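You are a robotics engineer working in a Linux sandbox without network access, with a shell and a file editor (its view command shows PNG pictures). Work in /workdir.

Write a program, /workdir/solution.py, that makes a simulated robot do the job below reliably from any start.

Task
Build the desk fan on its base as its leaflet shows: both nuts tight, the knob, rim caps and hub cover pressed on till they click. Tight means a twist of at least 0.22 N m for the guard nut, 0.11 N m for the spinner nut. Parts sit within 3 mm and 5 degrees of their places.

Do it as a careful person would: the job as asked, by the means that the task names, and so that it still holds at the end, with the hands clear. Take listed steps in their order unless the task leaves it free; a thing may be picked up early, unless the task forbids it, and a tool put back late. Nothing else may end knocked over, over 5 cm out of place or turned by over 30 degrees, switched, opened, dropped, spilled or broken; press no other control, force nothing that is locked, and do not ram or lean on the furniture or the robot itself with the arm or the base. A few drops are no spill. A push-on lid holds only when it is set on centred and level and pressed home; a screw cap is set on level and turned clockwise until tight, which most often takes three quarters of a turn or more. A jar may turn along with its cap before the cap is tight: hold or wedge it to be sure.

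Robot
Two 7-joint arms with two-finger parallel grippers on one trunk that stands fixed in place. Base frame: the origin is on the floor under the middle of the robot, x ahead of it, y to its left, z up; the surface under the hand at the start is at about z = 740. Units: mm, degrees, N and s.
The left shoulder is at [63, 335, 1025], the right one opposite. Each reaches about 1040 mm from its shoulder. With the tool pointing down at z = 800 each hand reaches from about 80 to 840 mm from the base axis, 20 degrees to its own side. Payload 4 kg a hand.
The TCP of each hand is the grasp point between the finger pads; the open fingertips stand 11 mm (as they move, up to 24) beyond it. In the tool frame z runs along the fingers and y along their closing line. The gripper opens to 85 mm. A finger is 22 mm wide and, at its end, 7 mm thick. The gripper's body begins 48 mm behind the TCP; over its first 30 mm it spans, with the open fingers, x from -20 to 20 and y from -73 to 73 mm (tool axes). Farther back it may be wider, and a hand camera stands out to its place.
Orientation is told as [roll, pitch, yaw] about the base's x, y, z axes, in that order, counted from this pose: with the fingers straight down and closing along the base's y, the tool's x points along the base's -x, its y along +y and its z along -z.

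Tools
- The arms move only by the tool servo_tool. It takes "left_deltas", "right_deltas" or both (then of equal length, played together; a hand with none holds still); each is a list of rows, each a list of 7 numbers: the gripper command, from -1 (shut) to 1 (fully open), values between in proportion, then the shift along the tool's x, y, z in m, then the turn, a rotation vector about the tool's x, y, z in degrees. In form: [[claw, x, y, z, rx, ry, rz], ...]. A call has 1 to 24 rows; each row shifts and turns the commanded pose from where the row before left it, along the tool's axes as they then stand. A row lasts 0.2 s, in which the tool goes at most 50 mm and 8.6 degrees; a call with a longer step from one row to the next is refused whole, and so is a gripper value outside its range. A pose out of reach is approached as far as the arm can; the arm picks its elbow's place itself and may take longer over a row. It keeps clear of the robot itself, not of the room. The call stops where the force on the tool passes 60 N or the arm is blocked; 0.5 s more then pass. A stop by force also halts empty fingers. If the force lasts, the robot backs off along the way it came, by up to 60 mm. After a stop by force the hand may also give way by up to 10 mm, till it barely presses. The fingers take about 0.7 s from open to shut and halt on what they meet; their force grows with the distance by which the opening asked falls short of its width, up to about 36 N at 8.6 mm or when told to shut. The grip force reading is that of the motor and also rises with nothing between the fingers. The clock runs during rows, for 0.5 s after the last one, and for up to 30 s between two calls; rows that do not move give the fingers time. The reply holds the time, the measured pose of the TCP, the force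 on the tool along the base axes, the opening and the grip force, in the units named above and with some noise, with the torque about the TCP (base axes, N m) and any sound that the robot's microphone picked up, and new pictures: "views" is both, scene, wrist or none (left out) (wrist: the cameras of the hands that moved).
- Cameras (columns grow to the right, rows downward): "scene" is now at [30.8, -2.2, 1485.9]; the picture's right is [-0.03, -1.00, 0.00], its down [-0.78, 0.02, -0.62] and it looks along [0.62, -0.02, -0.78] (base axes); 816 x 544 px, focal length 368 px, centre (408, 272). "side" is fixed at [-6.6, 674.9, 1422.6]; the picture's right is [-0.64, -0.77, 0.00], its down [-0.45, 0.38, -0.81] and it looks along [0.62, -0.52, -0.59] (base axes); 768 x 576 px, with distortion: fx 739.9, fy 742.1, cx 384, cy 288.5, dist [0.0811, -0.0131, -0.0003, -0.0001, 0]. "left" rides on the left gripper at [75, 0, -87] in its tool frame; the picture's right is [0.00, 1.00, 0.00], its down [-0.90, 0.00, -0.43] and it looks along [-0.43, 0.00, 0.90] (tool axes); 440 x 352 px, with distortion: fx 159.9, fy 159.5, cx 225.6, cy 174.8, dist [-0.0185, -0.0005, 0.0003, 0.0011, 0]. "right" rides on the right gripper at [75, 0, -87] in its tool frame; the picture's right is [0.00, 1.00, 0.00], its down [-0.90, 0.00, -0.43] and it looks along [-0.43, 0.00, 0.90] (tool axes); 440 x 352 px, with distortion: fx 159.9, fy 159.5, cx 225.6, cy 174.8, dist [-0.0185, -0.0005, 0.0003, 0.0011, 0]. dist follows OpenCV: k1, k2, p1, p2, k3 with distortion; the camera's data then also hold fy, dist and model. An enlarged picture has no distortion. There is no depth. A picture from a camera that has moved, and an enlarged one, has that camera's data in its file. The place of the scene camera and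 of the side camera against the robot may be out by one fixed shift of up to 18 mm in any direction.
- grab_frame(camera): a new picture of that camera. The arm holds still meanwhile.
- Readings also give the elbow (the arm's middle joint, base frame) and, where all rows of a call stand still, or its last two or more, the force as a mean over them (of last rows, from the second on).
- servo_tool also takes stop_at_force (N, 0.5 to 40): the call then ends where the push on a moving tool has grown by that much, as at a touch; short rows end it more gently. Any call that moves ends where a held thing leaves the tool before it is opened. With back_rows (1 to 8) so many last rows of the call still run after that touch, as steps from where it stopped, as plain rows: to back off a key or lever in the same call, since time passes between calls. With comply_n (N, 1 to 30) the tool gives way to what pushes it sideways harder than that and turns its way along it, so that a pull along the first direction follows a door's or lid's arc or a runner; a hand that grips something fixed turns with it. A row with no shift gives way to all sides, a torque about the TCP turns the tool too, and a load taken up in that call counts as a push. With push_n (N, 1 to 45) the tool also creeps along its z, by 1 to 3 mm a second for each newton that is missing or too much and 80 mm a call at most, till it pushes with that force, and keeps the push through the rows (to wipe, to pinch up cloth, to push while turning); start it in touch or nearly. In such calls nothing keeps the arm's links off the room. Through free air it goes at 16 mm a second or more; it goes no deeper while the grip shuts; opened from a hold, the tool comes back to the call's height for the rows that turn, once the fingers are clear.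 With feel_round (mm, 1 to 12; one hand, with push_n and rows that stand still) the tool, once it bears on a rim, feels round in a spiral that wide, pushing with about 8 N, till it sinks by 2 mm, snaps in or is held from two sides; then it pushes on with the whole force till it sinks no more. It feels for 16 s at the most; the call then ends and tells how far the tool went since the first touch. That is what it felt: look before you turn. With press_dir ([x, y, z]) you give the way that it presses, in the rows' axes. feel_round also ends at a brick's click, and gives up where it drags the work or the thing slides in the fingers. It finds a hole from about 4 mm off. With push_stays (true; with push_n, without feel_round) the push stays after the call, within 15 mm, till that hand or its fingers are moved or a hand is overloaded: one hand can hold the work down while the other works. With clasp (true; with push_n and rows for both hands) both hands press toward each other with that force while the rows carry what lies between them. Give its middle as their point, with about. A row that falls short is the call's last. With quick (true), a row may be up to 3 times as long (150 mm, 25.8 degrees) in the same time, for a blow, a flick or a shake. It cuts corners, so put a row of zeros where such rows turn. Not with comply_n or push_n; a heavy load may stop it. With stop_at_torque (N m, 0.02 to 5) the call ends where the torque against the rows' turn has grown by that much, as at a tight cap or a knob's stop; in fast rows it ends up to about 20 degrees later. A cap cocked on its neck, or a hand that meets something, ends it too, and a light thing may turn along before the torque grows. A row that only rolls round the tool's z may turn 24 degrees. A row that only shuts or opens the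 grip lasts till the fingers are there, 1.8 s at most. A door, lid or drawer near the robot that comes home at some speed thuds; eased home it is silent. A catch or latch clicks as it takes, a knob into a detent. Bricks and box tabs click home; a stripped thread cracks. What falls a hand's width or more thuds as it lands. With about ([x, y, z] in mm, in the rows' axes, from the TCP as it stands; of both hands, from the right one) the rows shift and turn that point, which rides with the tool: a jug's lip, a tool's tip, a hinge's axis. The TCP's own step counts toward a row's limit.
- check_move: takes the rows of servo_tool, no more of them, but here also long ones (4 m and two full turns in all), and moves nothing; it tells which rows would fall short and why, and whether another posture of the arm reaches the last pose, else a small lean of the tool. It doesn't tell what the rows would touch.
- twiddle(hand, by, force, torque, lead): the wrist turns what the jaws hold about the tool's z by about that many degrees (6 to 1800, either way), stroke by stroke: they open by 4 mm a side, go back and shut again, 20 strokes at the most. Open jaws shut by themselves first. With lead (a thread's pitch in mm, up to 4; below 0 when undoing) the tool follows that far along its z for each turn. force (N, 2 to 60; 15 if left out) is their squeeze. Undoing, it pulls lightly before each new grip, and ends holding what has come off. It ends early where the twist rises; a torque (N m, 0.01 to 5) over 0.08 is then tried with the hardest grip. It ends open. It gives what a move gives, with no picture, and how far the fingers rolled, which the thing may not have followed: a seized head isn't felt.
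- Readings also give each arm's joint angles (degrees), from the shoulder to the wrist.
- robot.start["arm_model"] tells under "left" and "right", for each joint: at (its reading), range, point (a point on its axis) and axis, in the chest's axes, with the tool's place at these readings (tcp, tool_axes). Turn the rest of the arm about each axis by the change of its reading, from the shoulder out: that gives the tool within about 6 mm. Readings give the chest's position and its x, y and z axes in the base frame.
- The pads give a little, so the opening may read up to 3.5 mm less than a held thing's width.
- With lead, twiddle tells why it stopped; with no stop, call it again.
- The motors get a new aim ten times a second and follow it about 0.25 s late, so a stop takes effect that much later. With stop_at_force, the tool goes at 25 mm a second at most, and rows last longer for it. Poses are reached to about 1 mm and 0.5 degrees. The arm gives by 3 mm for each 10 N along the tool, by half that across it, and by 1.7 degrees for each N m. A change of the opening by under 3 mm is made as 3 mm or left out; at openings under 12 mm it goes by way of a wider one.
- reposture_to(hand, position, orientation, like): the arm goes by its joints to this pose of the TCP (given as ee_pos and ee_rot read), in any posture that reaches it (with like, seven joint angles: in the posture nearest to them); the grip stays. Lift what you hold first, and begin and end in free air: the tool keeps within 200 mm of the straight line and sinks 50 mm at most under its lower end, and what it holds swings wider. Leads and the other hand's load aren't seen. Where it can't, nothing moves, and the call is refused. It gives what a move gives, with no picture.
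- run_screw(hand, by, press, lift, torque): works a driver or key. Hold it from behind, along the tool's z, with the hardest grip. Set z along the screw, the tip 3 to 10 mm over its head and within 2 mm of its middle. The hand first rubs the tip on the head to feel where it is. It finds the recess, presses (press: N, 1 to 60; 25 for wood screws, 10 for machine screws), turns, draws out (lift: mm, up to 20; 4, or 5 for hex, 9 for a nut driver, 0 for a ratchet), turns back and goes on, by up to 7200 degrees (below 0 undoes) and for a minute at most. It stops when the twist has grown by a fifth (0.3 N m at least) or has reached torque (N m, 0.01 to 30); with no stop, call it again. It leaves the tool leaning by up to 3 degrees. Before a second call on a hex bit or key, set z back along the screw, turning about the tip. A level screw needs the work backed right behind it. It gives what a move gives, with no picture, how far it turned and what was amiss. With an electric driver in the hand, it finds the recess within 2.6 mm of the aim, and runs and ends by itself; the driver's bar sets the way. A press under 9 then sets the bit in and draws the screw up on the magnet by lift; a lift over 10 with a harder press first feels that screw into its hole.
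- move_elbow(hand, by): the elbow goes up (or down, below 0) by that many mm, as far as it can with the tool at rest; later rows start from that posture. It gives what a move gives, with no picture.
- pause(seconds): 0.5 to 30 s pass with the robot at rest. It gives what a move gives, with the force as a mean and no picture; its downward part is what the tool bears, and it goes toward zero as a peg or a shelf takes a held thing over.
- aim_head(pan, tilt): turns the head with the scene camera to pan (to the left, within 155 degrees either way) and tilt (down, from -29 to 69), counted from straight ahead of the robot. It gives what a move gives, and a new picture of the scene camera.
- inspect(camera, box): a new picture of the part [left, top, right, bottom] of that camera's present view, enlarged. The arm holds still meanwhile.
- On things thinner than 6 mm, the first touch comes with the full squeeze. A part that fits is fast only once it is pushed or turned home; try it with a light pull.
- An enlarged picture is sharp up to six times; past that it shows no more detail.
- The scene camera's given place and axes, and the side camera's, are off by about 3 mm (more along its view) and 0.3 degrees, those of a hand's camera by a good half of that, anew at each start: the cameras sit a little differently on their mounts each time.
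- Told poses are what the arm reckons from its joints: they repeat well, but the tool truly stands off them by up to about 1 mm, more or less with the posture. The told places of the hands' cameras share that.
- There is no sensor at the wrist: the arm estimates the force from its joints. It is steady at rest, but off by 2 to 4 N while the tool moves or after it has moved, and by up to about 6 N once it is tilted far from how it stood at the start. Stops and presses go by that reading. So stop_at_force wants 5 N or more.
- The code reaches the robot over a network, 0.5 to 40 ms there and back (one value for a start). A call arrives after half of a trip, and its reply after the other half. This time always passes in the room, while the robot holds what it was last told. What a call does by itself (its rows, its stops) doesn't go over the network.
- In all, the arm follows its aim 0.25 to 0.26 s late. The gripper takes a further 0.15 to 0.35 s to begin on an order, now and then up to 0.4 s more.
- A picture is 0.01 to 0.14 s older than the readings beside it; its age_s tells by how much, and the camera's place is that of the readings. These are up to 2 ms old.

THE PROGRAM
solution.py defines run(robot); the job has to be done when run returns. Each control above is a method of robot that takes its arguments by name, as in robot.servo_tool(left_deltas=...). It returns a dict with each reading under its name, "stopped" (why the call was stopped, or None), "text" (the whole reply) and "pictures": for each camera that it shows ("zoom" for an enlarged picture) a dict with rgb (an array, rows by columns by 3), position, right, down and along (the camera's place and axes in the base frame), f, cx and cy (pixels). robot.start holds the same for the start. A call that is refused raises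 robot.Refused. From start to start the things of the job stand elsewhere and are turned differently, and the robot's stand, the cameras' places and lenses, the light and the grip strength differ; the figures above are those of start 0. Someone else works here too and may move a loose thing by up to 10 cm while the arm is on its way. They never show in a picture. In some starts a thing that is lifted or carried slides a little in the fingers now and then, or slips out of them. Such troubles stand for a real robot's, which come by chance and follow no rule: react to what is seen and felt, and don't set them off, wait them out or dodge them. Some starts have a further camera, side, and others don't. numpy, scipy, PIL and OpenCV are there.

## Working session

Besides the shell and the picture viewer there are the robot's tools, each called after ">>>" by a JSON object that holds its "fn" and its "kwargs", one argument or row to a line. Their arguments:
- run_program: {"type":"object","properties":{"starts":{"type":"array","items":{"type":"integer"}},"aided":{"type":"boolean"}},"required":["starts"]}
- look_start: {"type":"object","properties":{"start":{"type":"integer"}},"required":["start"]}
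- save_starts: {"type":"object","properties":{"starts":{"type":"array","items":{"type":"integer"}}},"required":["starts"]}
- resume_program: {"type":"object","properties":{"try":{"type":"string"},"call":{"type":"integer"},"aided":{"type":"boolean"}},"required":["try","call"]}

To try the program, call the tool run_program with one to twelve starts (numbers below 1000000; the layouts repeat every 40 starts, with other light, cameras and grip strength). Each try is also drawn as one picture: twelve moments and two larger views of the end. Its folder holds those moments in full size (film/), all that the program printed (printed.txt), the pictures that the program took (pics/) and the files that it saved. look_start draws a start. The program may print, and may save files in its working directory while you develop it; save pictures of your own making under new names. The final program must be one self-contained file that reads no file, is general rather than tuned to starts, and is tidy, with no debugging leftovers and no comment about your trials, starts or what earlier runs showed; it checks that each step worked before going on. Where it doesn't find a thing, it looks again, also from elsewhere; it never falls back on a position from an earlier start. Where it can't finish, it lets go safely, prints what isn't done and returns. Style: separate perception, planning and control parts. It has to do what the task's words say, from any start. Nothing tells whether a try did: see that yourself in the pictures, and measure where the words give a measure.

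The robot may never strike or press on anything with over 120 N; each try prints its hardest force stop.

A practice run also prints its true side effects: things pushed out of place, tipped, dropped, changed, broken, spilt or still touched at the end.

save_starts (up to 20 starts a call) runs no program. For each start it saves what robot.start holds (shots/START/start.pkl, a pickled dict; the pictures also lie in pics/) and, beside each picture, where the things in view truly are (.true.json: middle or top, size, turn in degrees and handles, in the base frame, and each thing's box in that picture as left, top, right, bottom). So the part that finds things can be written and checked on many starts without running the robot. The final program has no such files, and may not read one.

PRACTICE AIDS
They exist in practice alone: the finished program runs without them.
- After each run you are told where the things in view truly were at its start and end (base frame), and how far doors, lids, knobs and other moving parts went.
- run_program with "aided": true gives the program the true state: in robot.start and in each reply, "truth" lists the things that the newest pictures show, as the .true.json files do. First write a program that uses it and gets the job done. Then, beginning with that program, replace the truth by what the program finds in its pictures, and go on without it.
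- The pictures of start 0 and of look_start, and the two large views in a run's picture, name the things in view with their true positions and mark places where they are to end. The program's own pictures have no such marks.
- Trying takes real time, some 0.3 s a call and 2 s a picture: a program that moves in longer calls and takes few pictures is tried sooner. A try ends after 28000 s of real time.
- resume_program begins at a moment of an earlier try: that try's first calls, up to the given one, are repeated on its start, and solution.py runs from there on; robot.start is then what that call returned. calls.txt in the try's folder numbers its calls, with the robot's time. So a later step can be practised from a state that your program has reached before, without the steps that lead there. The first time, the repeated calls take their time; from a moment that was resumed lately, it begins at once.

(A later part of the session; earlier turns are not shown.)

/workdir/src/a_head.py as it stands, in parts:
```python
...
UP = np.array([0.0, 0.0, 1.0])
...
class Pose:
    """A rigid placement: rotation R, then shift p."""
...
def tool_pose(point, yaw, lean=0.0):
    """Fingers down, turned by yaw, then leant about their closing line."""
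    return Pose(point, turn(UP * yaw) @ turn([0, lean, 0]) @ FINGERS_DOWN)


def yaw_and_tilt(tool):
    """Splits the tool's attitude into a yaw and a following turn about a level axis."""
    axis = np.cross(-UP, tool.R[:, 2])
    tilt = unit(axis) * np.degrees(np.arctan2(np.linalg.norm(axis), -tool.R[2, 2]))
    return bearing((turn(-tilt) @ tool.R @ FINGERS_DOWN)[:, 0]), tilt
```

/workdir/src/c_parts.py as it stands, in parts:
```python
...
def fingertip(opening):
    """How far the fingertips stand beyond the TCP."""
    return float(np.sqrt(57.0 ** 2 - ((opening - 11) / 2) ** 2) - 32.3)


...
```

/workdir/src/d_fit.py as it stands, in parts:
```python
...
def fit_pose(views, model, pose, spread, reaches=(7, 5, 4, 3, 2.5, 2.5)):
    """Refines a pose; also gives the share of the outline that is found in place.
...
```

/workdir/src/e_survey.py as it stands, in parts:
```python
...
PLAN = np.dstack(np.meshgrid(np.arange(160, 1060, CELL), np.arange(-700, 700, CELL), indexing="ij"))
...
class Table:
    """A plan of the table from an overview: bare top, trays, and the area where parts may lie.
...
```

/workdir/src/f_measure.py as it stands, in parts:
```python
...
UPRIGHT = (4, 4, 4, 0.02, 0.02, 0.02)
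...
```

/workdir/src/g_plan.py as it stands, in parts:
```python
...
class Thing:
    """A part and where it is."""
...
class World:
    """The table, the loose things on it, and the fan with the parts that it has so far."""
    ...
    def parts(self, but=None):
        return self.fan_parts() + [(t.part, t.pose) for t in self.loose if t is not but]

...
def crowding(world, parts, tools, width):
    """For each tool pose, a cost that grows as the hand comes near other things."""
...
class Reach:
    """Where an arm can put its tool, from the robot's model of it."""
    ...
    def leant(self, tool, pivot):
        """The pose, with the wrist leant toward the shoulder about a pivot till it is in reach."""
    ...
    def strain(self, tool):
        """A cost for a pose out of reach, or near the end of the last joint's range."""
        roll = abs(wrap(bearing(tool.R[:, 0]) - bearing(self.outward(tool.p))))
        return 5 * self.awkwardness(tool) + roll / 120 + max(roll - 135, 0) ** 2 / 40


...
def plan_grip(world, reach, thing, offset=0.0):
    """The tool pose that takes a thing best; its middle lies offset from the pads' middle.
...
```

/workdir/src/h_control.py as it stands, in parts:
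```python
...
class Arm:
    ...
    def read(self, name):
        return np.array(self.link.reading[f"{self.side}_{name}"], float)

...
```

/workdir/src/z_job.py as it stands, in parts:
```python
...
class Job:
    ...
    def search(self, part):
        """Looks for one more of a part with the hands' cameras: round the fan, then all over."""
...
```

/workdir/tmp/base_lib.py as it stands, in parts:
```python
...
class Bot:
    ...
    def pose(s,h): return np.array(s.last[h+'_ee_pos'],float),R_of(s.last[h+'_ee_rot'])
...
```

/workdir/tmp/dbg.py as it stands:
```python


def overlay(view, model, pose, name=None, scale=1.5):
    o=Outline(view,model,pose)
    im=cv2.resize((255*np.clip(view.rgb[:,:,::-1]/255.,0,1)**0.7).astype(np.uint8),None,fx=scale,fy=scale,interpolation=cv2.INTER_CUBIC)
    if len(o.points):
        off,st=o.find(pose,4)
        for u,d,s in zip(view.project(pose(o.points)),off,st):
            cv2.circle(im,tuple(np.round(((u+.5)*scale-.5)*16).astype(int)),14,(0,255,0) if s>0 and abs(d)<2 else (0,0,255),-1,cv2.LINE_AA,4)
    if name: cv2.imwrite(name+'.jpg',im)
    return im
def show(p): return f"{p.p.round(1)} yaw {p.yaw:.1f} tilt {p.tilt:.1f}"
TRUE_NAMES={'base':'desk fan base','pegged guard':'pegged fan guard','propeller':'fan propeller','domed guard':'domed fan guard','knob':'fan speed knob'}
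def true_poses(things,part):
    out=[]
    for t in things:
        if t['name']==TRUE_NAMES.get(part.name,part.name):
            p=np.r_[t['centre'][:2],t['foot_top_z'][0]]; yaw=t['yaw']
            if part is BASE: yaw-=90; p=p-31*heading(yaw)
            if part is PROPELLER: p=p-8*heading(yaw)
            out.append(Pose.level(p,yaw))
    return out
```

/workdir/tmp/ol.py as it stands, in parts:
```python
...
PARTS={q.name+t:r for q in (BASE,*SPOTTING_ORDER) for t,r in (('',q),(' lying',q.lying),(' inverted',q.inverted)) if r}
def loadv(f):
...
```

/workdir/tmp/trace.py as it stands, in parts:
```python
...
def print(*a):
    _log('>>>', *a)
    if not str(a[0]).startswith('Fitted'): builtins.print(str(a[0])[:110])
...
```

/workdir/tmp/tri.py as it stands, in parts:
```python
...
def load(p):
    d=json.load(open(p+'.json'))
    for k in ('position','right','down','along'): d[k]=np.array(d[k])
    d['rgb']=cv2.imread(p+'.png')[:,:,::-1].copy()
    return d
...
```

```bash
cd /workdir && grep -n "locate_loose\|mount\|gripped" runs/043_start155/trace.txt | cut -c1-200 | head -50; cat tmp/ol.py; python3 - <<'E'
import pickle
for n in ('o077_locate_loose_hub_cover','o078_locate_loose_hub_cover'):
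    d=pickle.load(open(f'runs/043_start155/{n}.pkl','rb')); print(d['tools'], d['pose'], d['hand'], [t for t in d['truth'] if 'hub' in t['name'] or 'tray' in t['name']])
E
```

```text
5:[  18.8 #10]    head mount [-4.6 -9.7 -0.4]
11:[  32.2 #17]    gripped [720.9  20.5 870.6] [ -0.4   7.  152.3] w 27.7 wrist 3 grasp [-13.   0. 130.]
17:[  67.4 #39]    mount [ 0.8  0.1 -1. ] [-0.18, 0.01, 0.02] [495.6 -17.  739.9] yaw -177.5 tilt 0.0 err [ 0.6 -0.6 -0.1] yaw -0.5 gains [0.98, 0.97, 0.97]
22:[  88.2 #56]    mount [-0.4  0.9 -1.9] [-0.16, 0.01, -0.01] [494.9 -12.9 739.8] yaw -177.1 tilt 0.0 err [-0.1  3.5 -0.2] yaw -0.1 gains [0.99, 0.97, 0.96]
25:[  94.3 #59]    o011_locate_loose_knob [644.3 467.5 740. ] yaw 1.8 tilt 0.0 s 0.89 moved [2.3 1.5 0. ] err [-2.7 -3.5  0. ] cpu 0.2
26:[  97.9 #61]    o012_locate_loose_knob [644.7 467.3 740. ] yaw 0.9 tilt 0.0 s 0.91 moved [ 0.4 -0.1 -0. ] err [-2.3 -3.7  0. ] cpu 0.2
28:[ 104.5 #64]    gripped [644.6 467.6 766.6] [   0.1   -0.1 -168.1] w 27.7 wrist 8 grasp [ 0.1  0.  26.6]
48:[ 139.2 #87]    o016_locate_loose_pegged_guard [699.3 220.3 744. ] yaw -1.6 tilt 0.0 s 0.97 moved [-4.7 -1.7  0. ] err [-3.7 -3.7  0. ] yaw 0.4 cpu 0.8
49:[ 143.1 #89]    o017_locate_loose_pegged_guard [700.1 220.4 744. ] yaw -1.6 tilt 0.0 s 0.97 moved [0.9 0.1 0. ] err [-2.9 -3.6  0. ] yaw 0.4 cpu 0.7
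51:[ 149.4 #92]    gripped [702.5 299.8 789.5] [  0.1   0.1 178.5] w 4.5 wrist 11 grasp [-0.4 79.3 45.6]
62:[ 175.5 #107]    o022_locate_loose_guard_nut [758.4 359.5 744. ] yaw -1.4 tilt 0.0 s 0.85 moved [-1.6  1.5 -0. ] err [-3.6 -2.5 -0. ] cpu 0.0
63:[ 180.0 #110]    o023_locate_loose_guard_nut [759.3 359.5 744. ] yaw -3.1 tilt 0.0 s 0.91 moved [ 0.8  0.  -0. ] err [-2.7 -2.5 -0. ] cpu 0.0
65:[ 187.0 #113]    gripped [759.  359.6 768.6] [ -0.1  -0.1 178.6] w 45.9 wrist 2 grasp [ 0.3  0.  24.6]
99:[ 367.9 #163]    o032_locate_loose_propeller [ 543.  -188.7  740. ] yaw -2.7 tilt 0.0 s 1.00 moved [-5.   7.3 -0. ] err [-3.7  1.2  5. ] TRUETILT 6 cpu 0.0
100:[ 371.3 #165]    o033_locate_loose_propeller [ 543.1 -189.   740. ] yaw -2.8 tilt 0.0 s 0.95 moved [ 0.1 -0.3 -0. ] err [-3.6  1.   5. ] TRUETILT 6 cpu 0.0
102:[ 377.6 #168]    gripped [ 543.3 -188.9  778.4] [  -0.1   -0.2 -162.9] w 38.1 wrist -5 grasp [-0.1  0.  38.4]
108:[ 395.2 #177]    o034_locate_loose_propeller [ 461.7 -238.   740. ] yaw -169.7 tilt 0.0 s 1.00 moved [ 1.7  2.  -0. ] err [-1.5  1.6 -0. ] cpu 0.0
109:[ 398.6 #179]    o035_locate_loose_propeller [ 462.7 -237.9  740. ] yaw -169.6 tilt 0.0 s 0.93 moved [ 1.   0.1 -0. ] err [-0.5  1.6 -0. ] cpu 0.0
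111:[ 404.5 #182]    gripped [ 462.7 -238.   778.7] [   0.2   -0.1 -169.6] w 38.1 wrist -8 grasp [ 0.1 -0.  38.7]
122:[ 426.8 #197]    o040_locate_loose_spinner_nut [689.  361.5 744. ] yaw -0.5 tilt 0.0 s 0.95 moved [-3.  -0.5  0. ] err [-3.  -2.5  0. ] cpu 0.2
123:[ 430.4 #199]    o041_locate_loose_spinner_nut [689.6 361.3 744. ] yaw -2.1 tilt 0.0 s 0.87 moved [ 0.7 -0.2 -0. ] err [-2.4 -2.7 -0. ] cpu 0.2
125:[ 436.9 #202]    gripped [690.  361.4 770.9] [  0.   -0.1 179.5] w 26.0 wrist -3 grasp [-0.3  0.  26.9]
159:[ 608.3 #250]    o051_locate_loose_domed_guard [ 740.2 -360.9  744. ] yaw -4.6 tilt 0.0 s 0.86 moved [-1.8  7.1  0. ] err [-0.8  1.1  0. ] yaw -0.6 cpu 0.6
160:[ 612.2 #252]    o052_locate_loose_domed_guard [ 741. -361.  744.] yaw -4.5 tilt 0.0 s 0.81 moved [ 0.8 -0.1  0. ] err [0. 1. 0.] yaw -0.5 cpu 0.5
162:[ 617.1 #255]    gripped [ 741.  -360.6  803.9] [  0.1   0.1 175.5] w 30.0 wrist -2 grasp [-0.   0.  59.9]
175:[ 642.1 #272]    o057_locate_loose_rim_cap [565.5 160.9 744. ] yaw -0.7 tilt 0.0 s 0.98 moved [-2.5  0.9 -0. ] err [-3.5 -1.1 -0. ] cpu 0.1
176:[ 645.6 #274]    o058_locate_loose_rim_cap [565.9 160.6 744. ] yaw -0.7 tilt 0.0 s 0.99 moved [ 0.4 -0.3 -0. ] err [-3.1 -1.4 -0. ] cpu 0.2
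178:[ 652.0 #277]    gripped [569.8 158.5 771.1] [  0.3   0.1 159.7] w 14.8 wrist -5 grasp [-4.4 -0.  27.1]
195:[ 681.7 #297]    o062_locate_loose_rim_cap [567.3 210.3 744. ] yaw -0.4 tilt 0.0 s 0.96 moved [-0.7  0.3 -0. ] err [-3.7 -1.7 -0. ] cpu 0.1
196:[ 685.2 #299]    o063_locate_loose_rim_cap [567.7 210.1 744. ] yaw -0.4 tilt 0.0 s 0.99 moved [ 0.4 -0.2 -0. ] err [-3.3 -1.9 -0. ] cpu 0.2
198:[ 691.8 #302]    gripped [571.8 209.6 771.9] [  0.    0.1 169.6] w 14.8 wrist -1 grasp [-4.2  0.  27.9]
213:[ 719.3 #322]    o067_locate_loose_rim_cap [568.5 260.2 744. ] yaw 0.7 tilt 0.0 s 0.96 moved [-1.5  0.2 -0. ] err [-3.5 -1.8 -0. ] cpu 0.1
214:[ 722.8 #324]    o068_locate_loose_rim_cap [569.4 259.9 744. ] yaw 1.0 tilt 0.0 s 0.98 moved [ 0.9 -0.4 -0. ] err [-2.6 -2.1 -0. ] cpu 0.2
216:[ 729.2 #327]    gripped [573.7 259.2 770.7] [  0.   -0.1 171. ] w 14.8 wrist -4 grasp [-4.3  0.  26.7]
233:[ 759.3 #349]    o072_locate_loose_rim_cap [570.3 309.7 744. ] yaw 2.2 tilt 0.0 s 0.94 moved [-1.7 -0.3 -0. ] err [-3.7 -2.3 -0. ] cpu 0.1
234:[ 762.9 #351]    o073_locate_loose_rim_cap [570.8 309.9 744. ] yaw 2.0 tilt 0.0 s 0.95 moved [ 0.5  0.2 -0. ] err [-3.2 -2.1 -0. ] cpu 0.2
236:[ 769.3 #354]    gripped [566.2 311.1 771.3] [  0.    0.  172.3] w 14.8 wrist -9 grasp [ 4.7  0.  27.3]
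255:[ 804.9 #377]    o077_locate_loose_hub_cover [ 807.8 -193.5  744. ] yaw -6.6 tilt 0.0 s 0.99 moved [-0.2  2.5 -0. ] err [-3.2 -1.5 -0. ] cpu 0.2
256:[ 809.4 #380]    o078_locate_loose_hub_cover [ 807.4 -192.9  744. ] yaw -3.1 tilt 0.0 s 0.99 moved [-0.3  0.5 -0. ] err [-3.6 -0.9 -0. ] cpu 0.3
275:[ 850.6 #401]    o084_locate_loose_hub_cover [ 817.3 -184.4  744. ] yaw 8.1 tilt 0.0 s 0.99 moved [-0.7  3.6 -0. ] err [-3.7 -1.4 -0. ] cpu 0.2
276:[ 855.1 #404]    o085_locate_loose_hub_cover [ 817.3 -183.7  744. ] yaw 21.8 tilt 0.0 s 0.96 moved [-0.   0.7 -0. ] err [-3.7 -0.7 -0. ] cpu 0.3
291:[ 894.4 #421]    o091_locate_loose_hub_cover [ 829.2 -173.6  744. ] yaw 2.9 tilt 0.0 s 1.00 moved [ 1.2  2.4 -0. ] err [-2.8 -1.6 -0. ] cpu 0.2
292:[ 898.9 #424]    o092_locate_loose_hub_cover [ 828.5 -173.   744. ] yaw 10.6 tilt 0.0 s 1.00 moved [-0.7  0.6 -0. ] err [-3.5 -1.  -0. ] cpu 0.2
308:[ 939.2 #443]    o098_locate_loose_hub_cover [ 833.7 -161.8  744. ] yaw 6.1 tilt 0.0 s 0.99 moved [ 1.7  2.2 -0. ] err [-2.3 -1.8 -0. ] cpu 0.2
309:[ 943.7 #446]    o099_locate_loose_hub_cover [ 832.9 -161.2  744. ] yaw 19.8 tilt 0.0 s 0.93 moved [-0.7  0.6 -0. ] err [-3.1 -1.2 -0. ] cpu 0.3
325:[ 984.2 #465]    o105_locate_loose_hub_cover [ 839.8 -144.2  744. ] yaw -5.3 tilt 0.0 s 0.97 moved [ 1.8  1.8 -0. ] err [-3.2 -1.2 -0. ] cpu 0.2
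326:[ 988.7 #468]    o106_locate_loose_hub_cover [ 839.4 -143.8  743.9] yaw 8.8 tilt 0.0 s 0.96 moved [-0.4  0.4 -0.1] err [-3.6 -0.8 -0.1] cpu 0.3
341:[1031.8 #487]    o112_locate_loose_hub_cover [ 839.7 -144.8  744. ] yaw -3.5 tilt 0.0 s 0.97 moved [ 1.7  3.2 -0. ] err [-3.3 -1.8 -0. ] cpu 0.2
342:[1036.3 #490]    o113_locate_loose_hub_cover [ 839.2 -144.2  743.9] yaw 2.1 tilt 0.0 s 0.96 moved [-0.5  0.6 -0.1] err [-3.8 -1.2 -0.1] cpu 0.3
"""offline loader for trace pkl files"""
import pickle,glob,sys,numpy as np,cv2
sys.path.insert(0,'/workdir/tmp')
exec(''.join(open(f).read() for f in sorted(glob.glob('/workdir/src/[a-z]_*.py')))+open('/workdir/tmp/dbg.py').read())
np.set_printoptions(suppress=True,precision=1,linewidth=200)
PARTS={q.name+t:r for q in (BASE,*SPOTTING_ORDER) for t,r in (('',q),(' lying',q.lying),(' inverted',q.inverted)) if r}
def loadv(f):
    d=pickle.load(open(f,'rb')); pic=dict(d['picture']); pic['rgb']=cv2.imdecode(d['png'],1)
    screens=[]
    for h in d['hand']:
        h=Pose(*h)
        if 'tools' in d: k=int(np.argmin([np.linalg.norm(np.array(t)-h.p) for t in d['tools']]))
        else: k=int(h.p[1]<0)
        screens.append((hand_solids(d['widths'][k]),h)); d['side']=k; d['tool']=h
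    v=View(pic,Pose(),d['gains'],screens); v.pose=Pose(*d['pose']); d['view']=v
    if 'members' in d:
        d['near']=[(PARTS[n],Pose(p,R)) for n,p,R in d['near']]
        d['model']=Model([(PARTS[n],Pose(p,R)) for n,p,R in d['members']],d['near'],[(PARTS[n],Pose(p,R)) for n,p,R in d.get('maybe',[])]); d['start']=Pose(*d['start']); d['fit']=Pose(*d['fit']); d['part']=d['model'].members[0][0]
    return d
[[400.0, 479.5, 1090.7], [760.9, -204.7, 985.1]] (array([ 682.3503586 , -168.83671825, 1062.92064063]), array([[ 0.49573522,  0.70228347,  0.51092515],
       [ 0.86194617, -0.46985255, -0.19049247],
       [ 0.10627977,  0.53482381, -0.83825301]])) [(array([ 760.9, -204.7,  985.1]), array([[-0.85556804,  0.49382356,  0.15537576],
       [ 0.50396809,  0.86313646,  0.03180593],
       [-0.11840397,  0.10551656, -0.98734328]]))] [{'name': 'hub cover', 'centre': [811.0, -192.0, 752.0], 'size': [42.0, 42.0, 17.0], 'yaw': -102.0, 'tilt': 0, 'foot_top_z': [744.0, 761.0]}, {'name': 'fan blade tray', 'centre': [704.0, -287.0, 745.0], 'size': [340.0, 285.0, 11.0], 'yaw': -94.0, 'tilt': 0, 'foot_top_z': [740.0, 751.0]}]
[[400.0, 479.5, 1090.6], [800.5, -195.1, 839.0]] (array([ 719.79902859, -162.72788612,  916.30928148]), array([[ 0.44415984,  0.72831604,  0.52180244],
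       [ 0.89090035, -0.42075571, -0.17105904],
       [ 0.09496631,  0.54085153, -0.8357398 ]])) [(array([ 800.5, -195.1,  839. ]), array([[-0.88398067,  0.44119706,  0.15467167],
       [ 0.45041065,  0.89235814,  0.02876105],
       [-0.12533323,  0.09508998, -0.9875472 ]]))] [{'name': 'hub cover', 'centre': [811.0, -192.0, 752.0], 'size': [42.0, 42.0, 17.0], 'yaw': -102.0, 'tilt': 0, 'foot_top_z': [744.0, 761.0]}, {'name': 'fan blade tray', 'centre': [704.0, -287.0, 745.0], 'size': [340.0, 285.0, 11.0], 'yaw': -94.0, 'tilt': 0, 'foot_top_z': [740.0, 751.0]}]
```

```bash
cd /workdir && sed -n 1,47p runs/043_start155/trace.txt | cut -c1-200; python3 - <<'E'
import re,glob,numpy as np
np.set_printoptions(suppress=True,precision=1,linewidth=200)
for d in sorted(glob.glob('runs/04[03]_start*')):
    side=None; e={'left':[],'right':[]}; m=[]
    for l in open(d+'/trace.txt'):
        g=re.search(r'\] take (\w+)',l)
        if g: side=g.group(1)
        g=re.search(r'locate_loose.* s (\S+) moved.*err \[([^\]]*)\]',l)
        if g and side and float(g.group(1))>0.7:
            v=np.array(g.group(2).split(),float)
            if np.abs(v).max()<8: e[side].append(v[:2])
        g=re.search(r'\]    mount (\[[^\]]*\]).*err (\[[^\]]*\])',l)
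        if g: m.append(g.group(2))
    print(d[5:], 'L',np.median(e['left'],0), np.abs(e['left']).max().round(1),'R',np.median(e['right'],0), np.abs(e['right']).max().round(1), m)
E
```

```text
[  14.0 #7]    o001_locate_base_base [712.6  10.2 740. ] yaw -178.0 tilt 0.0 s 0.76 moved [ 4.6  0.2 -0. ] err [-13.4  -7.9  -0. ] yaw -0.0 cpu 0.8
[  18.8 #10]    o002_locate_base [726.7  14.9 740. ] yaw -177.9 tilt 0.0 s 0.93 moved [14.2  4.7 -0. ] err [ 0.7 -3.2 -0. ] yaw 0.1 cpu 0.1
[  18.8 #10]    loose [('pegged guard', [704.0, 222.0]), ('domed guard', [742.0, -368.0]), ('propeller', [548.0, -196.0]), ('hub cover', [808.0, -196.0]), ('guard nut', [760.0, 358.0]), ('knob', [642.
[  18.8 #10]    true  [('fan speed', [647.0, 471.0, 748.0], 0)]
[  18.8 #10]    head mount [-4.6 -9.7 -0.4]
[  18.8 #10] draw_base_near
[  18.8 #10] take left base
[  23.7 #12]    o003_locate_base [721.8  16.2 740. ] yaw -177.8 tilt 0.0 s 0.94 moved [-4.9  1.3 -0. ] err [-4.2 -1.9 -0. ] yaw 0.2 cpu 0.1
[  25.4 #14]    o004_locate_base [721.9  16.2 740. ] yaw -177.7 tilt 0.0 s 0.93 moved [ 0.2 -0.  -0. ] err [-4.1 -1.9 -0. ] yaw 0.3 cpu 0.1
[  30.9 #16]    lowered left touch False at [-0.1  0.1 -0.3] F [-0.1 -0.9  0.4] foot 
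[  32.2 #17]    gripped [720.9  20.5 870.6] [ -0.4   7.  152.3] w 27.7 wrist 3 grasp [-13.   0. 130.]
[  41.7 #21]    servo_tool left touch  | p [485.3 -14.5 876.3] F [ 0.3  0.3 -8.5] w 27.7
[  46.1 #23] calibrate right
[  55.5 #28]    o005_locate_base [491.9 -17.2 739.9] yaw -177.6 tilt 0.0 s 0.89 moved [ 5.1 -2.1 -0. ] err [-3.1 -0.8 -0.1] yaw -0.6 cpu 0.1
[  63.5 #33]    o006_locate_base [496.5 -17.  739.9] yaw -177.4 tilt 0.0 s 0.93 moved [ 4.7  0.2 -0. ] err [ 1.6 -0.6 -0.1] yaw -0.4 cpu 0.1
[  67.4 #38]    o007_locate_base [496.7 -17.  739.9] yaw -177.5 tilt 0.0 s 0.93 moved [ 0.1 -0.1 -0. ] err [ 1.7 -0.6 -0.1] yaw -0.5 cpu 0.1
[  67.4 #39]    mount [ 0.8  0.1 -1. ] [-0.18, 0.01, 0.02] [495.6 -17.  739.9] yaw -177.5 tilt 0.0 err [ 0.6 -0.6 -0.1] yaw -0.5 gains [0.98, 0.97, 0.97]
[  67.4 #39] calibrate left
[  76.7 #45]    o008_locate_base [496.1 -20.3 739.9] yaw -177.3 tilt 0.0 s 0.81 moved [ 0.5 -3.4 -0. ] err [ 1.1 -4.  -0.1] yaw -0.3 cpu 0.1
[  84.7 #50]    o009_locate_base [494.1 -13.6 739.9] yaw -177.2 tilt 0.0 s 0.85 moved [-2.   6.8 -0. ] err [-0.9  2.8 -0.1] yaw -0.2 cpu 0.1
[  88.2 #55]    o010_locate_base [494.2 -13.6 739.8] yaw -177.4 tilt 0.0 s 0.86 moved [ 0.2  0.  -0. ] err [-0.7  2.8 -0.2] yaw -0.4 cpu 0.1
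[  88.2 #56]    mount [-0.4  0.9 -1.9] [-0.16, 0.01, -0.01] [494.9 -12.9 739.8] yaw -177.1 tilt 0.0 err [-0.1  3.5 -0.2] yaw -0.1 gains [0.99, 0.97, 0.96]
[  88.2 #56]    STATE 56
[  88.2 #56] take left knob 
[  94.3 #59]    o011_locate_loose_knob [644.3 467.5 740. ] yaw 1.8 tilt 0.0 s 0.89 moved [2.3 1.5 0. ] err [-2.7 -3.5  0. ] cpu 0.2
[  97.9 #61]    o012_locate_loose_knob [644.7 467.3 740. ] yaw 0.9 tilt 0.0 s 0.91 moved [ 0.4 -0.1 -0. ] err [-2.3 -3.7  0. ] cpu 0.2
[ 103.4 #63]    lowered left touch False at [-0.6  0.6 -0.4] F [ 1.2  0.7 -0.7] foot 
[ 104.5 #64]    gripped [644.6 467.6 766.6] [   0.1   -0.1 -168.1] w 27.7 wrist 8 grasp [ 0.1  0.  26.6]
[ 106.7 #65] put_on left knob
[ 112.6 #68]    (move repeated) left [389.6 -18.2 985. ] [0.4 0.3 0.3] [ 24.  31. -37.  83.  19.  73. -20.]
[ 112.6 #69]    o013_locate_base [491.4 -16.9 739.8] yaw -177.3 tilt 0.0 s 0.95 moved [-3.5 -4.  -0. ] err [-3.6 -0.5 -0.2] yaw -0.3 cpu 0.1
[ 116.3 #71]    o014_locate_held_knob [384.  -22.8 801.8] yaw 139.2 tilt 0.3 s 0.82 moved [-1.8 -2.1 -0. ] err [-4.  -0.8 -0.2] cpu 0.0
[ 116.3 #71]       free [0.2 0.1 0. ] tilt 2.1 s 0.87
[ 116.3 #72]    o015_locate_base [492.1 -17.4 739.8] yaw -177.3 tilt 0.0 s 0.80 moved [ 0.8 -0.5  0. ] err [-2.8 -1.  -0.2] yaw -0.3 cpu 0.1
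[ 120.2 #74]    servo_tool left touch  | p [388.6 -20.4 796.1] F [-0.1  1.1  1.4] w 27.7
[ 120.2 #74]    lowered left touch True at [ 0.1 -0.2  3.5] F [-0.1  1.1  1.4] foot [386.8 -22.6  29.5]
[ 122.8 #76] press left knob
[ 126.3 #78]    servo_tool left touch  | p [386.6 -22.5 809.2] F [ 0.7 -0.1 -0.5] w 0.0
[ 126.3 #78]    lowered left touch True at [-0.2 -0.1  5.9] F [ 0.7 -0.1 -0.5] foot 
[ 128.1 #79]    push left [-0.5  1.5 14.2] p [386.5 -22.7 808.9]
[ 129.4 #80]    push left [-1.6  1.9 19.7] p [386.3 -22.9 808.7]
[ 130.7 #81]    servo_tool left None snap | p [386.4 -22.6 807.9] F [-2.2  3.4 22.2] w 0.0
[ 130.7 #81]    push left [-2.2  3.4 22.2] p [386.4 -22.6 807.9]
[ 133.5 #83] >>> Fitted the knob.
[ 133.5 #83]    STATE 83
[ 133.5 #83] take left pegged guard 
[ 139.2 #86]    (move repeated) left [704.  301.4 985. ] [ 0.1 -0.1 -0.1] [ -3.  53. -19.  35.  16.  93.  -8.]
040_start54 L [-0.2 -0.5] 0.8 R [ 0.  -0.4] 1.1 ['[-0.6 -0.8 -0.1]', '[-0.  -0.3 -0.1]']
040_start66 L [-0.9 -0.2] 1.4 R [-1.2 -0.2] 2.1 ['[-1.2 -0.6 -0.1]', '[-0.5 -0.6 -0. ]']
040_start71 L [-0.1 -0.2] 1.1 R [-1.   0.9] 1.7 ['[-1.3  1.  -0.1]', '[-0.3  0.6 -0.1]']
040_start72 L [ 0.3 -0.2] 0.9 R [0.7 0.5] 1.1 ['[ 0.6  0.3 -0.1]', '[ 0.6  0.  -0.1]']
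040_start73 L [0.6 1.1] 1.8 R [-0.5 -0.1] 1.2 ['[-0.7  0.2  0. ]', '[ 0.9  1.1 -0. ]']
040_start74 L [ 0.5 -1. ] 1.9 R [1.2 0.5] 1.4 ['[0.7 0.  0.1]', '[ 0.1 -0.9  0.1]']
040_start77 L [ 1.4 -0.6] 1.6 R [ 1.9 -4. ] 4.6 ['[-0.2 -2.3 -0. ]', '[ 1.5 -0.  -0. ]']
040_start78 L [-0.5 -0.3] 0.9 R [-0.6 -0.6] 1.0 ['[-0.3 -1.1 -0. ]', '[-0.1 -0.5 -0.1]']
040_start79 L [-0.2  0.6] 1.3 R [-0.5 -0.1] 0.9 ['[ 0.4 -0.6 -0.1]', '[ 0.6  0.1 -0. ]']
040_start89 L [ 0.1 -0.1] 0.8 R [-0.4  0.2] 1.0 ['[-0.2  0.4 -0. ]', '[ 0.5 -0.2  0. ]']
043_start121 L [-0.3  0.3] 0.8 R [ 0.2 -0.9] 1.5 ['[ 0.1 -1.5  0.1]', '[0.1 0.  0. ]']
043_start123 L [0.7 0.2] 0.9 R [ 1.2 -0.1] 1.3 ['[1.2 0.4 0.1]', '[0.1 0.6 0.1]']
043_start125 L [0.8 0.1] 1.0 R [1.1 0.5] 1.6 ['[ 0.6  1.8 -0. ]', '[0.5 0.8 0. ]']
043_start127 L [-0.2 -0.5] 1.2 R [0.7 0.1] 1.1 ['[-0.   1.3 -0. ]', '[-0.5  0.5  0. ]']
numpy/_core/fromnumeric.py:3860: RuntimeWarning: Mean of empty slice.
  return _methods._mean(a, axis=axis, dtype=dtype,
numpy/_core/_methods.py:144: RuntimeWarning: invalid value encountered in scalar divide
  ret = ret.dtype.type(ret / rcount)
Traceback (most recent call last):
  File "<stdin>", line 14, in <module>
ValueError: zero-size array to reduction operation maximum which has no identity
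```

```bash
cd /workdir && cat > tmp/z1.py <<'E'
exec(open('/workdir/tmp/ol.py').read())
for run in sys.argv[1:]:
    out=[]
    for f in sorted(glob.glob(f'/workdir/runs/{run}/o*_locate_loose_*.pkl')):
        d=loadv(f)
        if d['support']<0.7 or d['tool'].p[2]>900: continue
        p,s=fit_pose([d['view']],d['model'],d['fit'],UPRIGHT)
        p,s=fit_pose([d['view']],d['model'],p,UPRIGHT)
        out.append(f"{'LR'[d['side']]}:{d['part'].name[:5]}@{d['fit'].p[0]:.0f} {p.p[2]-d['fit'].p[2]:+.1f}")
    print(run,' '.join(out))
E
python3 tmp/z1.py 043_start155 040_start77 040_start54 040_start66 040_start71 040_start72 040_start73 040_start74 040_start78 040_start79 040_start89 043_start121 043_start127 043_start139 043_start143 043_start148 2>&1 | cut -c1-400
```

```text
043_start155 L:knob@645 +0.2 L:pegge@700 +1.2 L:guard@759 -1.3 R:prope@543 -0.8 R:prope@463 -2.5 L:spinn@690 -0.4 R:domed@741 +0.2 L:rim c@566 -0.8 L:rim c@568 -0.5 L:rim c@569 -0.9 L:rim c@571 -0.7 R:hub c@807 -1.5 R:hub c@817 -1.6 R:hub c@828 -1.5 R:hub c@833 -1.7 R:hub c@839 -1.8 R:hub c@839 -2.2
040_start77 L:knob@388 +0.3 L:pegge@692 +1.8 L:guard@747 -1.0 R:prope@599 -2.2 L:spinn@678 +0.7 R:domed@683 -0.7 L:rim c@560 +0.1 L:rim c@560 +0.2 L:rim c@561 +0.3 L:rim c@561 +0.2 R:hub c@559 -1.8
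040_start54 L:knob@526 +0.6 L:pegge@641 +0.7 L:guard@696 -1.3 R:prope@535 -1.3 L:spinn@626 +0.3 L:spinn@597 -0.2 R:domed@652 +0.6 L:rim c@509 -1.1 L:rim c@509 -0.9 L:rim c@509 -0.8 L:rim c@509 -0.9 R:hub c@464 +0.5 R:hub c@520 -0.2
040_start66 L:knob@551 +0.7 L:pegge@682 +1.0 L:guard@735 -0.7 R:prope@602 -1.4 L:spinn@665 +0.6 R:domed@696 +0.6 L:rim c@551 +0.3 L:rim c@639 +0.4 L:rim c@550 +0.0 L:rim c@550 +0.2 L:rim c@548 +0.3 R:hub c@560 -0.5
040_start71 L:knob@607 +1.0 L:pegge@666 +0.9 L:guard@732 -1.0 R:prope@612 -1.3 L:spinn@663 +0.0 R:domed@711 +0.7 L:rim c@529 -0.3 L:rim c@533 -0.4 L:rim c@537 +0.0 L:rim c@542 -0.7 R:hub c@779 -1.0
040_start72 L:knob@500 -0.1 L:pegge@612 +1.4 L:guard@663 -1.1 R:prope@550 -1.5 L:spinn@594 +0.5 R:domed@644 +0.3 L:rim c@481 -0.3 L:rim c@480 -0.7 L:rim c@479 -0.2 L:rim c@478 -0.7 R:hub c@494 -0.7
040_start73 L:knob@598 +0.8 L:pegge@729 +0.6 L:guard@789 -0.9 R:prope@641 -0.4 L:spinn@720 +0.3 R:domed@747 +0.5 L:rim c@595 +0.5 L:rim c@597 -0.4 L:rim c@599 -0.3 L:rim c@601 -0.5 R:hub c@807 -1.2
040_start74 L:knob@452 -0.1 L:pegge@708 +1.4 L:guard@746 -1.2 R:prope@582 -1.0 L:spinn@677 +0.0 R:domed@700 +1.2 L:rim c@560 -0.2 L:rim c@560 +0.0 L:rim c@559 +0.1 L:rim c@560 -0.0 R:hub c@556 +0.1
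040_start78 L:knob@504 +0.4 L:pegge@641 +1.0 L:guard@696 -0.8 R:prope@548 -0.4 L:spinn@626 +1.1 R:domed@649 +0.7 L:rim c@509 -0.3 L:rim c@509 -0.4 L:rim c@509 -0.0 L:rim c@509 +0.1 R:hub c@514 -0.2
040_start79 L:knob@515 -0.1 L:pegge@608 +0.8 L:guard@673 -1.2 R:prope@547 -1.0 L:spinn@603 +0.0 R:domed@636 +0.6 L:rim c@472 -0.7 L:rim c@476 -0.5 L:rim c@479 -0.3 L:rim c@483 -0.3 R:hub c@711 -0.7
040_start89 L:knob@557 -0.5 L:pegge@732 +1.2 L:guard@789 -0.9 R:prope@647 -0.6 L:spinn@719 +0.3 R:domed@735 +0.5 L:rim c@599 -0.4 L:rim c@600 -0.2 L:rim c@601 -0.3 L:rim c@602 -0.8 R:hub c@601 -0.8
043_start121 L:knob@492 +0.8 L:knob@500 +0.8 L:pegge@619 +0.5 L:guard@665 -1.1 R:prope@561 -0.4 L:spinn@596 +0.2 R:domed@662 +1.2 L:rim c@490 -0.3 L:rim c@488 -0.1 L:rim c@485 +0.2 L:rim c@482 -0.2 R:hub c@534 -0.4 R:hub c@533 -0.5
043_start127 L:knob@553 +0.8 L:pegge@641 +0.7 L:guard@696 -1.2 R:prope@542 -1.1 L:spinn@626 +0.6 L:spinn@674 +0.2 R:domed@651 +1.1 L:rim c@509 -0.3 L:rim c@509 +0.0 L:rim c@509 -0.3 L:rim c@509 -0.1 R:hub c@506 -0.7 R:hub c@503 -0.5
043_start139 L:knob@508 +0.4 L:pegge@581 +1.2 L:guard@657 -1.0 R:prope@535 -0.8 L:spinn@588 +0.3 R:domed@647 +0.6 L:rim c@478 -0.3 L:rim c@476 -0.6 L:rim c@474 -0.3 L:rim c@475 -0.1 L:rim c@473 -0.4 L:rim c@663 -1.7 L:rim c@597 -0.9 R:hub c@496 -0.3 R:hub c@496 -0.6
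043_start143 L:knob@463 -0.5 L:pegge@614 +1.6 L:guard@666 -0.7 R:prope@566 -0.5 L:spinn@596 +0.8 R:domed@641 +0.6 L:rim c@484 +0.4 L:rim c@483 -0.1 L:rim c@482 -0.1 R:rim c@389 -0.6 R:rim c@360 -0.5 L:rim c@481 +0.0 R:hub c@516 -0.4
043_start148 L:knob@501 +0.8 L:knob@501 -0.0 L:knob@501 -1.0 L:knob@554 +1.1 L:pegge@642 +1.4 L:guard@696 -0.9 R:prope@555 -1.2 L:spinn@626 +1.0 R:domed@645 +0.6 L:rim c@510 +0.0 L:rim c@512 +0.4 L:rim c@510 -0.3 L:rim c@510 -0.5 L:rim c@510 -0.5 R:hub c@496 -0.9
```

View /workdir/runs/043_start155/o078_locate_loose_hub_cover.jpg

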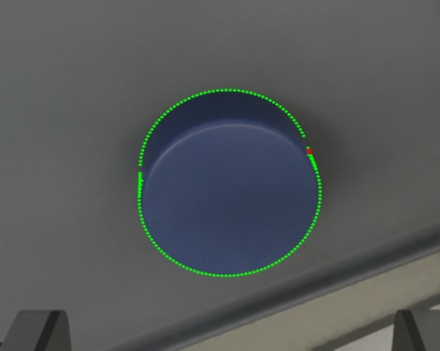

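```bash
cd /workdir && ls runs/043_start155/state_* && cat > tmp/wl.py <<'E'
"""offline world loader for state dumps"""
exec(open('/workdir/tmp/ol.py').read())
import gzip
def loadw(f):
    st=pickle.load(gzip.open(f,'rb')); w=World(); P=lambda t: None if t is None else Pose(*t)
    w.fan=P(st['fan']); w.built=[(PARTS[q],P(l)) for q,l in st['built']]; w.loose=[Thing(PARTS[q],P(l)) for q,l in st['loose']]
    w.table=Table.__new__(Table); vars(w.table).update(st['table'])
    reaches=[Reach(st['start']['arm_model'][s],np.array(st['start']['chest position'])) for s in ('left','right')]
    return w,reaches,st
def describe(tool,thing):
    part=thing.part; y,t=yaw_and_tilt(tool)
    tips=[tool([0,s*part.width/2,fingertip(part.width)])[2]-thing.pose.p[2] for s in (1,-1)]
    return f"yaw {y:.0f} lean {np.linalg.norm(t):.0f} tips {tips[0]:.1f},{tips[1]:.1f} of {part.height}"
E
cat > tmp/g1.py <<'E'
exec(open('/workdir/tmp/wl.py').read())
w,(L,R),st=loadw('/workdir/runs/043_start155/state_375.pkl.gz')
th=w.loose[0]; th.pose=Pose((807.5,-193,744))
print(describe(plan_grip(w,R,th),th))
part=th.part
for h in (2.5,8.5):
  for yaw in range(0,360,10):
    between=th.pose(UP*h); tool=R.leant(tool_pose(between,yaw)@Pose((0,0,-fingertip(part.width))),between)
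    print(h,yaw,describe(tool,th),'strain %.1f askew %.1f crowd %.1f'%(R.strain(tool),3*abs(tool.R[2,1])*41.2,crowding(w,w.parts(but=th),[tool],part.width)[0]))
f=w.table.floor; im=np.uint8(np.clip((f-720)*5,0,255)); cv2.imwrite('/workdir/tmp/floor.png',im[::-1,::-1])
print(PLAN[...,0][w.table.area].max())
E
python3 tmp/g1.py
```

```text
runs/043_start155/state_105.pkl.gz
runs/043_start155/state_159.pkl.gz
runs/043_start155/state_194.pkl.gz
runs/043_start155/state_246.pkl.gz
runs/043_start155/state_268.pkl.gz
runs/043_start155/state_294.pkl.gz
runs/043_start155/state_319.pkl.gz
runs/043_start155/state_346.pkl.gz
runs/043_start155/state_373.pkl.gz
runs/043_start155/state_383.pkl.gz
runs/043_start155/state_386.pkl.gz
runs/043_start155/state_407.pkl.gz
runs/043_start155/state_427.pkl.gz
runs/043_start155/state_449.pkl.gz
runs/043_start155/state_471.pkl.gz
runs/043_start155/state_493.pkl.gz
runs/043_start155/state_496.pkl.gz
runs/043_start155/state_56.pkl.gz
runs/043_start155/state_83.pkl.gzTraceback (most recent call last):
  File "/workdir/tmp/g1.py", line 2, in <module>
    w,(L,R),st=loadw('/workdir/runs/043_start155/state_375.pkl.gz')
               ~~~~~^^^^^^^^^^^^^^^^^^^^^^^^^^^^^^^^^^^^^^^^^^^^^^^
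  File "<string>", line 5, in loadw
    binary_file = GzipFile(filename, gz_mode, compresslevel)
    fileobj = self.myfileobj = builtins.open(filename, mode or 'rb')
                               ~~~~~~~~~~~~~^^^^^^^^^^^^^^^^^^^^^^^^
FileNotFoundError: [Errno 2] No such file or directory: '/workdir/runs/043_start155/state_375.pkl.gz'
```

```bash
cd /workdir && sed -i 's/state_375/state_373/' tmp/g1.py && python3 tmp/g1.py
```

```text
yaw -30 lean 9 tips 12.4,8.2 of 17
2.5 0 yaw -0 lean 9 tips 4.9,3.7 of 17 strain 30.5 askew 3.6 crowd 1.2
2.5 10 yaw 10 lean 9 tips 4.3,4.3 of 17 strain 50.4 askew 0.3 crowd 0.0
2.5 20 yaw 20 lean 9 tips 3.8,4.8 of 17 strain 33.2 askew 3.1 crowd 2.2
2.5 30 yaw 30 lean 9 tips 3.2,5.4 of 17 strain 17.7 askew 6.4 crowd 8.7
2.5 40 yaw 40 lean 9 tips 2.7,5.9 of 17 strain 7.2 askew 9.4 crowd 58.7
2.5 50 yaw 50 lean 9 tips 2.3,6.3 of 17 strain 1.9 askew 12.2 crowd 69.3
2.5 60 yaw 60 lean 9 tips 1.9,6.7 of 17 strain 1.1 askew 14.6 crowd 96.6
2.5 70 yaw 70 lean 9 tips 1.5,7.1 of 17 strain 1.0 askew 16.6 crowd 108.6
2.5 80 yaw 80 lean 9 tips 1.3,7.3 of 17 strain 0.9 askew 18.1 crowd 115.8
2.5 90 yaw 90 lean 9 tips 1.1,7.5 of 17 strain 0.8 askew 19.0 crowd 118.9
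2.5 100 yaw 100 lean 9 tips 1.1,7.5 of 17 strain 0.8 askew 19.3 crowd 121.9
2.5 110 yaw 110 lean 9 tips 1.1,7.5 of 17 strain 0.7 askew 19.1 crowd 96.9
2.5 120 yaw 120 lean 9 tips 1.3,7.3 of 17 strain 0.6 askew 18.3 crowd 120.2
2.5 130 yaw 130 lean 9 tips 1.5,7.1 of 17 strain 0.5 askew 16.9 crowd 138.6
2.5 140 yaw 140 lean 9 tips 1.8,6.8 of 17 strain 0.4 askew 15.0 crowd 119.0
2.5 150 yaw 150 lean 9 tips 2.2,6.4 of 17 strain 0.3 askew 12.6 crowd 122.1
2.5 160 yaw 160 lean 9 tips 2.7,5.9 of 17 strain 0.3 askew 9.9 crowd 123.9
2.5 170 yaw 170 lean 9 tips 3.2,5.4 of 17 strain 0.2 askew 6.9 crowd 103.2
2.5 180 yaw 180 lean 9 tips 3.7,4.9 of 17 strain 0.1 askew 3.6 crowd 98.1
2.5 190 yaw -170 lean 9 tips 4.3,4.3 of 17 strain 0.0 askew 0.3 crowd 93.1
2.5 200 yaw -160 lean 9 tips 4.8,3.8 of 17 strain 0.1 askew 3.1 crowd 90.0
2.5 210 yaw -150 lean 9 tips 5.4,3.2 of 17 strain 0.2 askew 6.4 crowd 82.8
2.5 220 yaw -140 lean 9 tips 5.9,2.7 of 17 strain 0.2 askew 9.4 crowd 120.9
2.5 230 yaw -130 lean 9 tips 6.3,2.3 of 17 strain 0.3 askew 12.2 crowd 97.8
2.5 240 yaw -120 lean 9 tips 6.7,1.9 of 17 strain 0.4 askew 14.6 crowd 101.9
2.5 250 yaw -110 lean 9 tips 7.1,1.5 of 17 strain 0.5 askew 16.6 crowd 108.6
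2.5 260 yaw -100 lean 9 tips 7.3,1.3 of 17 strain 0.6 askew 18.1 crowd 115.8
2.5 270 yaw -90 lean 9 tips 7.5,1.1 of 17 strain 0.7 askew 19.0 crowd 118.9
2.5 280 yaw -80 lean 9 tips 7.5,1.1 of 17 strain 0.7 askew 19.3 crowd 121.9
2.5 290 yaw -70 lean 9 tips 7.5,1.1 of 17 strain 0.8 askew 19.1 crowd 95.7
2.5 300 yaw -60 lean 9 tips 7.3,1.3 of 17 strain 0.9 askew 18.3 crowd 90.9
2.5 310 yaw -50 lean 9 tips 7.1,1.5 of 17 strain 1.0 askew 16.9 crowd 77.4
2.5 320 yaw -40 lean 9 tips 6.8,1.8 of 17 strain 1.1 askew 15.0 crowd 44.7
2.5 330 yaw -30 lean 9 tips 6.4,2.2 of 17 strain 1.5 askew 12.6 crowd 35.1
2.5 340 yaw -20 lean 9 tips 5.9,2.7 of 17 strain 6.1 askew 9.9 crowd 28.3
2.5 350 yaw -10 lean 9 tips 5.4,3.2 of 17 strain 15.7 askew 6.9 crowd 5.7
8.5 0 yaw -0 lean 9 tips 10.9,9.7 of 17 strain 30.5 askew 3.6 crowd 0.0
8.5 10 yaw 10 lean 9 tips 10.3,10.3 of 17 strain 50.4 askew 0.3 crowd 0.0
8.5 20 yaw 20 lean 9 tips 9.8,10.8 of 17 strain 33.2 askew 3.1 crowd 1.0
8.5 30 yaw 30 lean 9 tips 9.2,11.4 of 17 strain 17.7 askew 6.4 crowd 3.1
8.5 40 yaw 40 lean 9 tips 8.7,11.9 of 17 strain 7.2 askew 9.4 crowd 30.4
8.5 50 yaw 50 lean 9 tips 8.3,12.3 of 17 strain 1.9 askew 12.2 crowd 36.7
8.5 60 yaw 60 lean 9 tips 7.9,12.7 of 17 strain 1.1 askew 14.6 crowd 57.1
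8.5 70 yaw 70 lean 9 tips 7.5,13.1 of 17 strain 1.0 askew 16.6 crowd 61.2
8.5 80 yaw 80 lean 9 tips 7.3,13.3 of 17 strain 0.9 askew 18.1 crowd 61.6
8.5 90 yaw 90 lean 9 tips 7.1,13.5 of 17 strain 0.8 askew 19.0 crowd 60.6
8.5 100 yaw 100 lean 9 tips 7.1,13.5 of 17 strain 0.8 askew 19.3 crowd 61.1
8.5 110 yaw 110 lean 9 tips 7.1,13.5 of 17 strain 0.7 askew 19.1 crowd 38.5
8.5 120 yaw 120 lean 9 tips 7.3,13.3 of 17 strain 0.6 askew 18.3 crowd 65.9
8.5 130 yaw 130 lean 9 tips 7.5,13.1 of 17 strain 0.5 askew 16.9 crowd 90.7
8.5 140 yaw 140 lean 9 tips 7.8,12.8 of 17 strain 0.4 askew 15.0 crowd 78.5
8.5 150 yaw 150 lean 9 tips 8.2,12.4 of 17 strain 0.3 askew 12.6 crowd 87.0
8.5 160 yaw 160 lean 9 tips 8.7,11.9 of 17 strain 0.3 askew 9.9 crowd 95.6
8.5 170 yaw 170 lean 9 tips 9.2,11.4 of 17 strain 0.2 askew 6.9 crowd 97.4
8.5 180 yaw 180 lean 9 tips 9.7,10.9 of 17 strain 0.1 askew 3.6 crowd 96.9
8.5 190 yaw -170 lean 9 tips 10.3,10.3 of 17 strain 0.0 askew 0.3 crowd 93.1
8.5 200 yaw -160 lean 9 tips 10.8,9.8 of 17 strain 0.1 askew 3.1 crowd 88.9
8.5 210 yaw -150 lean 9 tips 11.4,9.2 of 17 strain 0.2 askew 6.4 crowd 77.3
8.5 220 yaw -140 lean 9 tips 11.9,8.7 of 17 strain 0.2 askew 9.4 crowd 92.6
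8.5 230 yaw -130 lean 9 tips 12.3,8.3 of 17 strain 0.3 askew 12.2 crowd 65.2
8.5 240 yaw -120 lean 9 tips 12.7,7.9 of 17 strain 0.4 askew 14.6 crowd 62.4
8.5 250 yaw -110 lean 9 tips 13.1,7.5 of 17 strain 0.5 askew 16.6 crowd 61.2
8.5 260 yaw -100 lean 9 tips 13.3,7.3 of 17 strain 0.6 askew 18.1 crowd 61.6
8.5 270 yaw -90 lean 9 tips 13.5,7.1 of 17 strain 0.7 askew 19.0 crowd 60.6
8.5 280 yaw -80 lean 9 tips 13.5,7.1 of 17 strain 0.7 askew 19.3 crowd 61.1
8.5 290 yaw -70 lean 9 tips 13.5,7.1 of 17 strain 0.8 askew 19.1 crowd 37.4
8.5 300 yaw -60 lean 9 tips 13.3,7.3 of 17 strain 0.9 askew 18.3 crowd 36.6
8.5 310 yaw -50 lean 9 tips 13.1,7.5 of 17 strain 1.0 askew 16.9 crowd 29.5
8.5 320 yaw -40 lean 9 tips 12.8,7.8 of 17 strain 1.1 askew 15.0 crowd 4.2
8.5 330 yaw -30 lean 9 tips 12.4,8.2 of 17 strain 1.5 askew 12.6 crowd 0.0
8.5 340 yaw -20 lean 9 tips 11.9,8.7 of 17 strain 6.1 askew 9.9 crowd 0.0
8.5 350 yaw -10 lean 9 tips 11.4,9.2 of 17 strain 15.7 askew 6.9 crowd 0.0
1058.0
```

```bash
cd /workdir && python3 - <<'E'
import cv2,numpy as np
a=cv2.imread('tmp/floor.png'); b=cv2.imread('shots/35/pics/000_scene.png')
b=cv2.resize(b,(900,600)); a=cv2.resize(a,(900,578))
cv2.imwrite('tmp/m.png',np.vstack([a,b]))
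E
```

```text
(no output)
```

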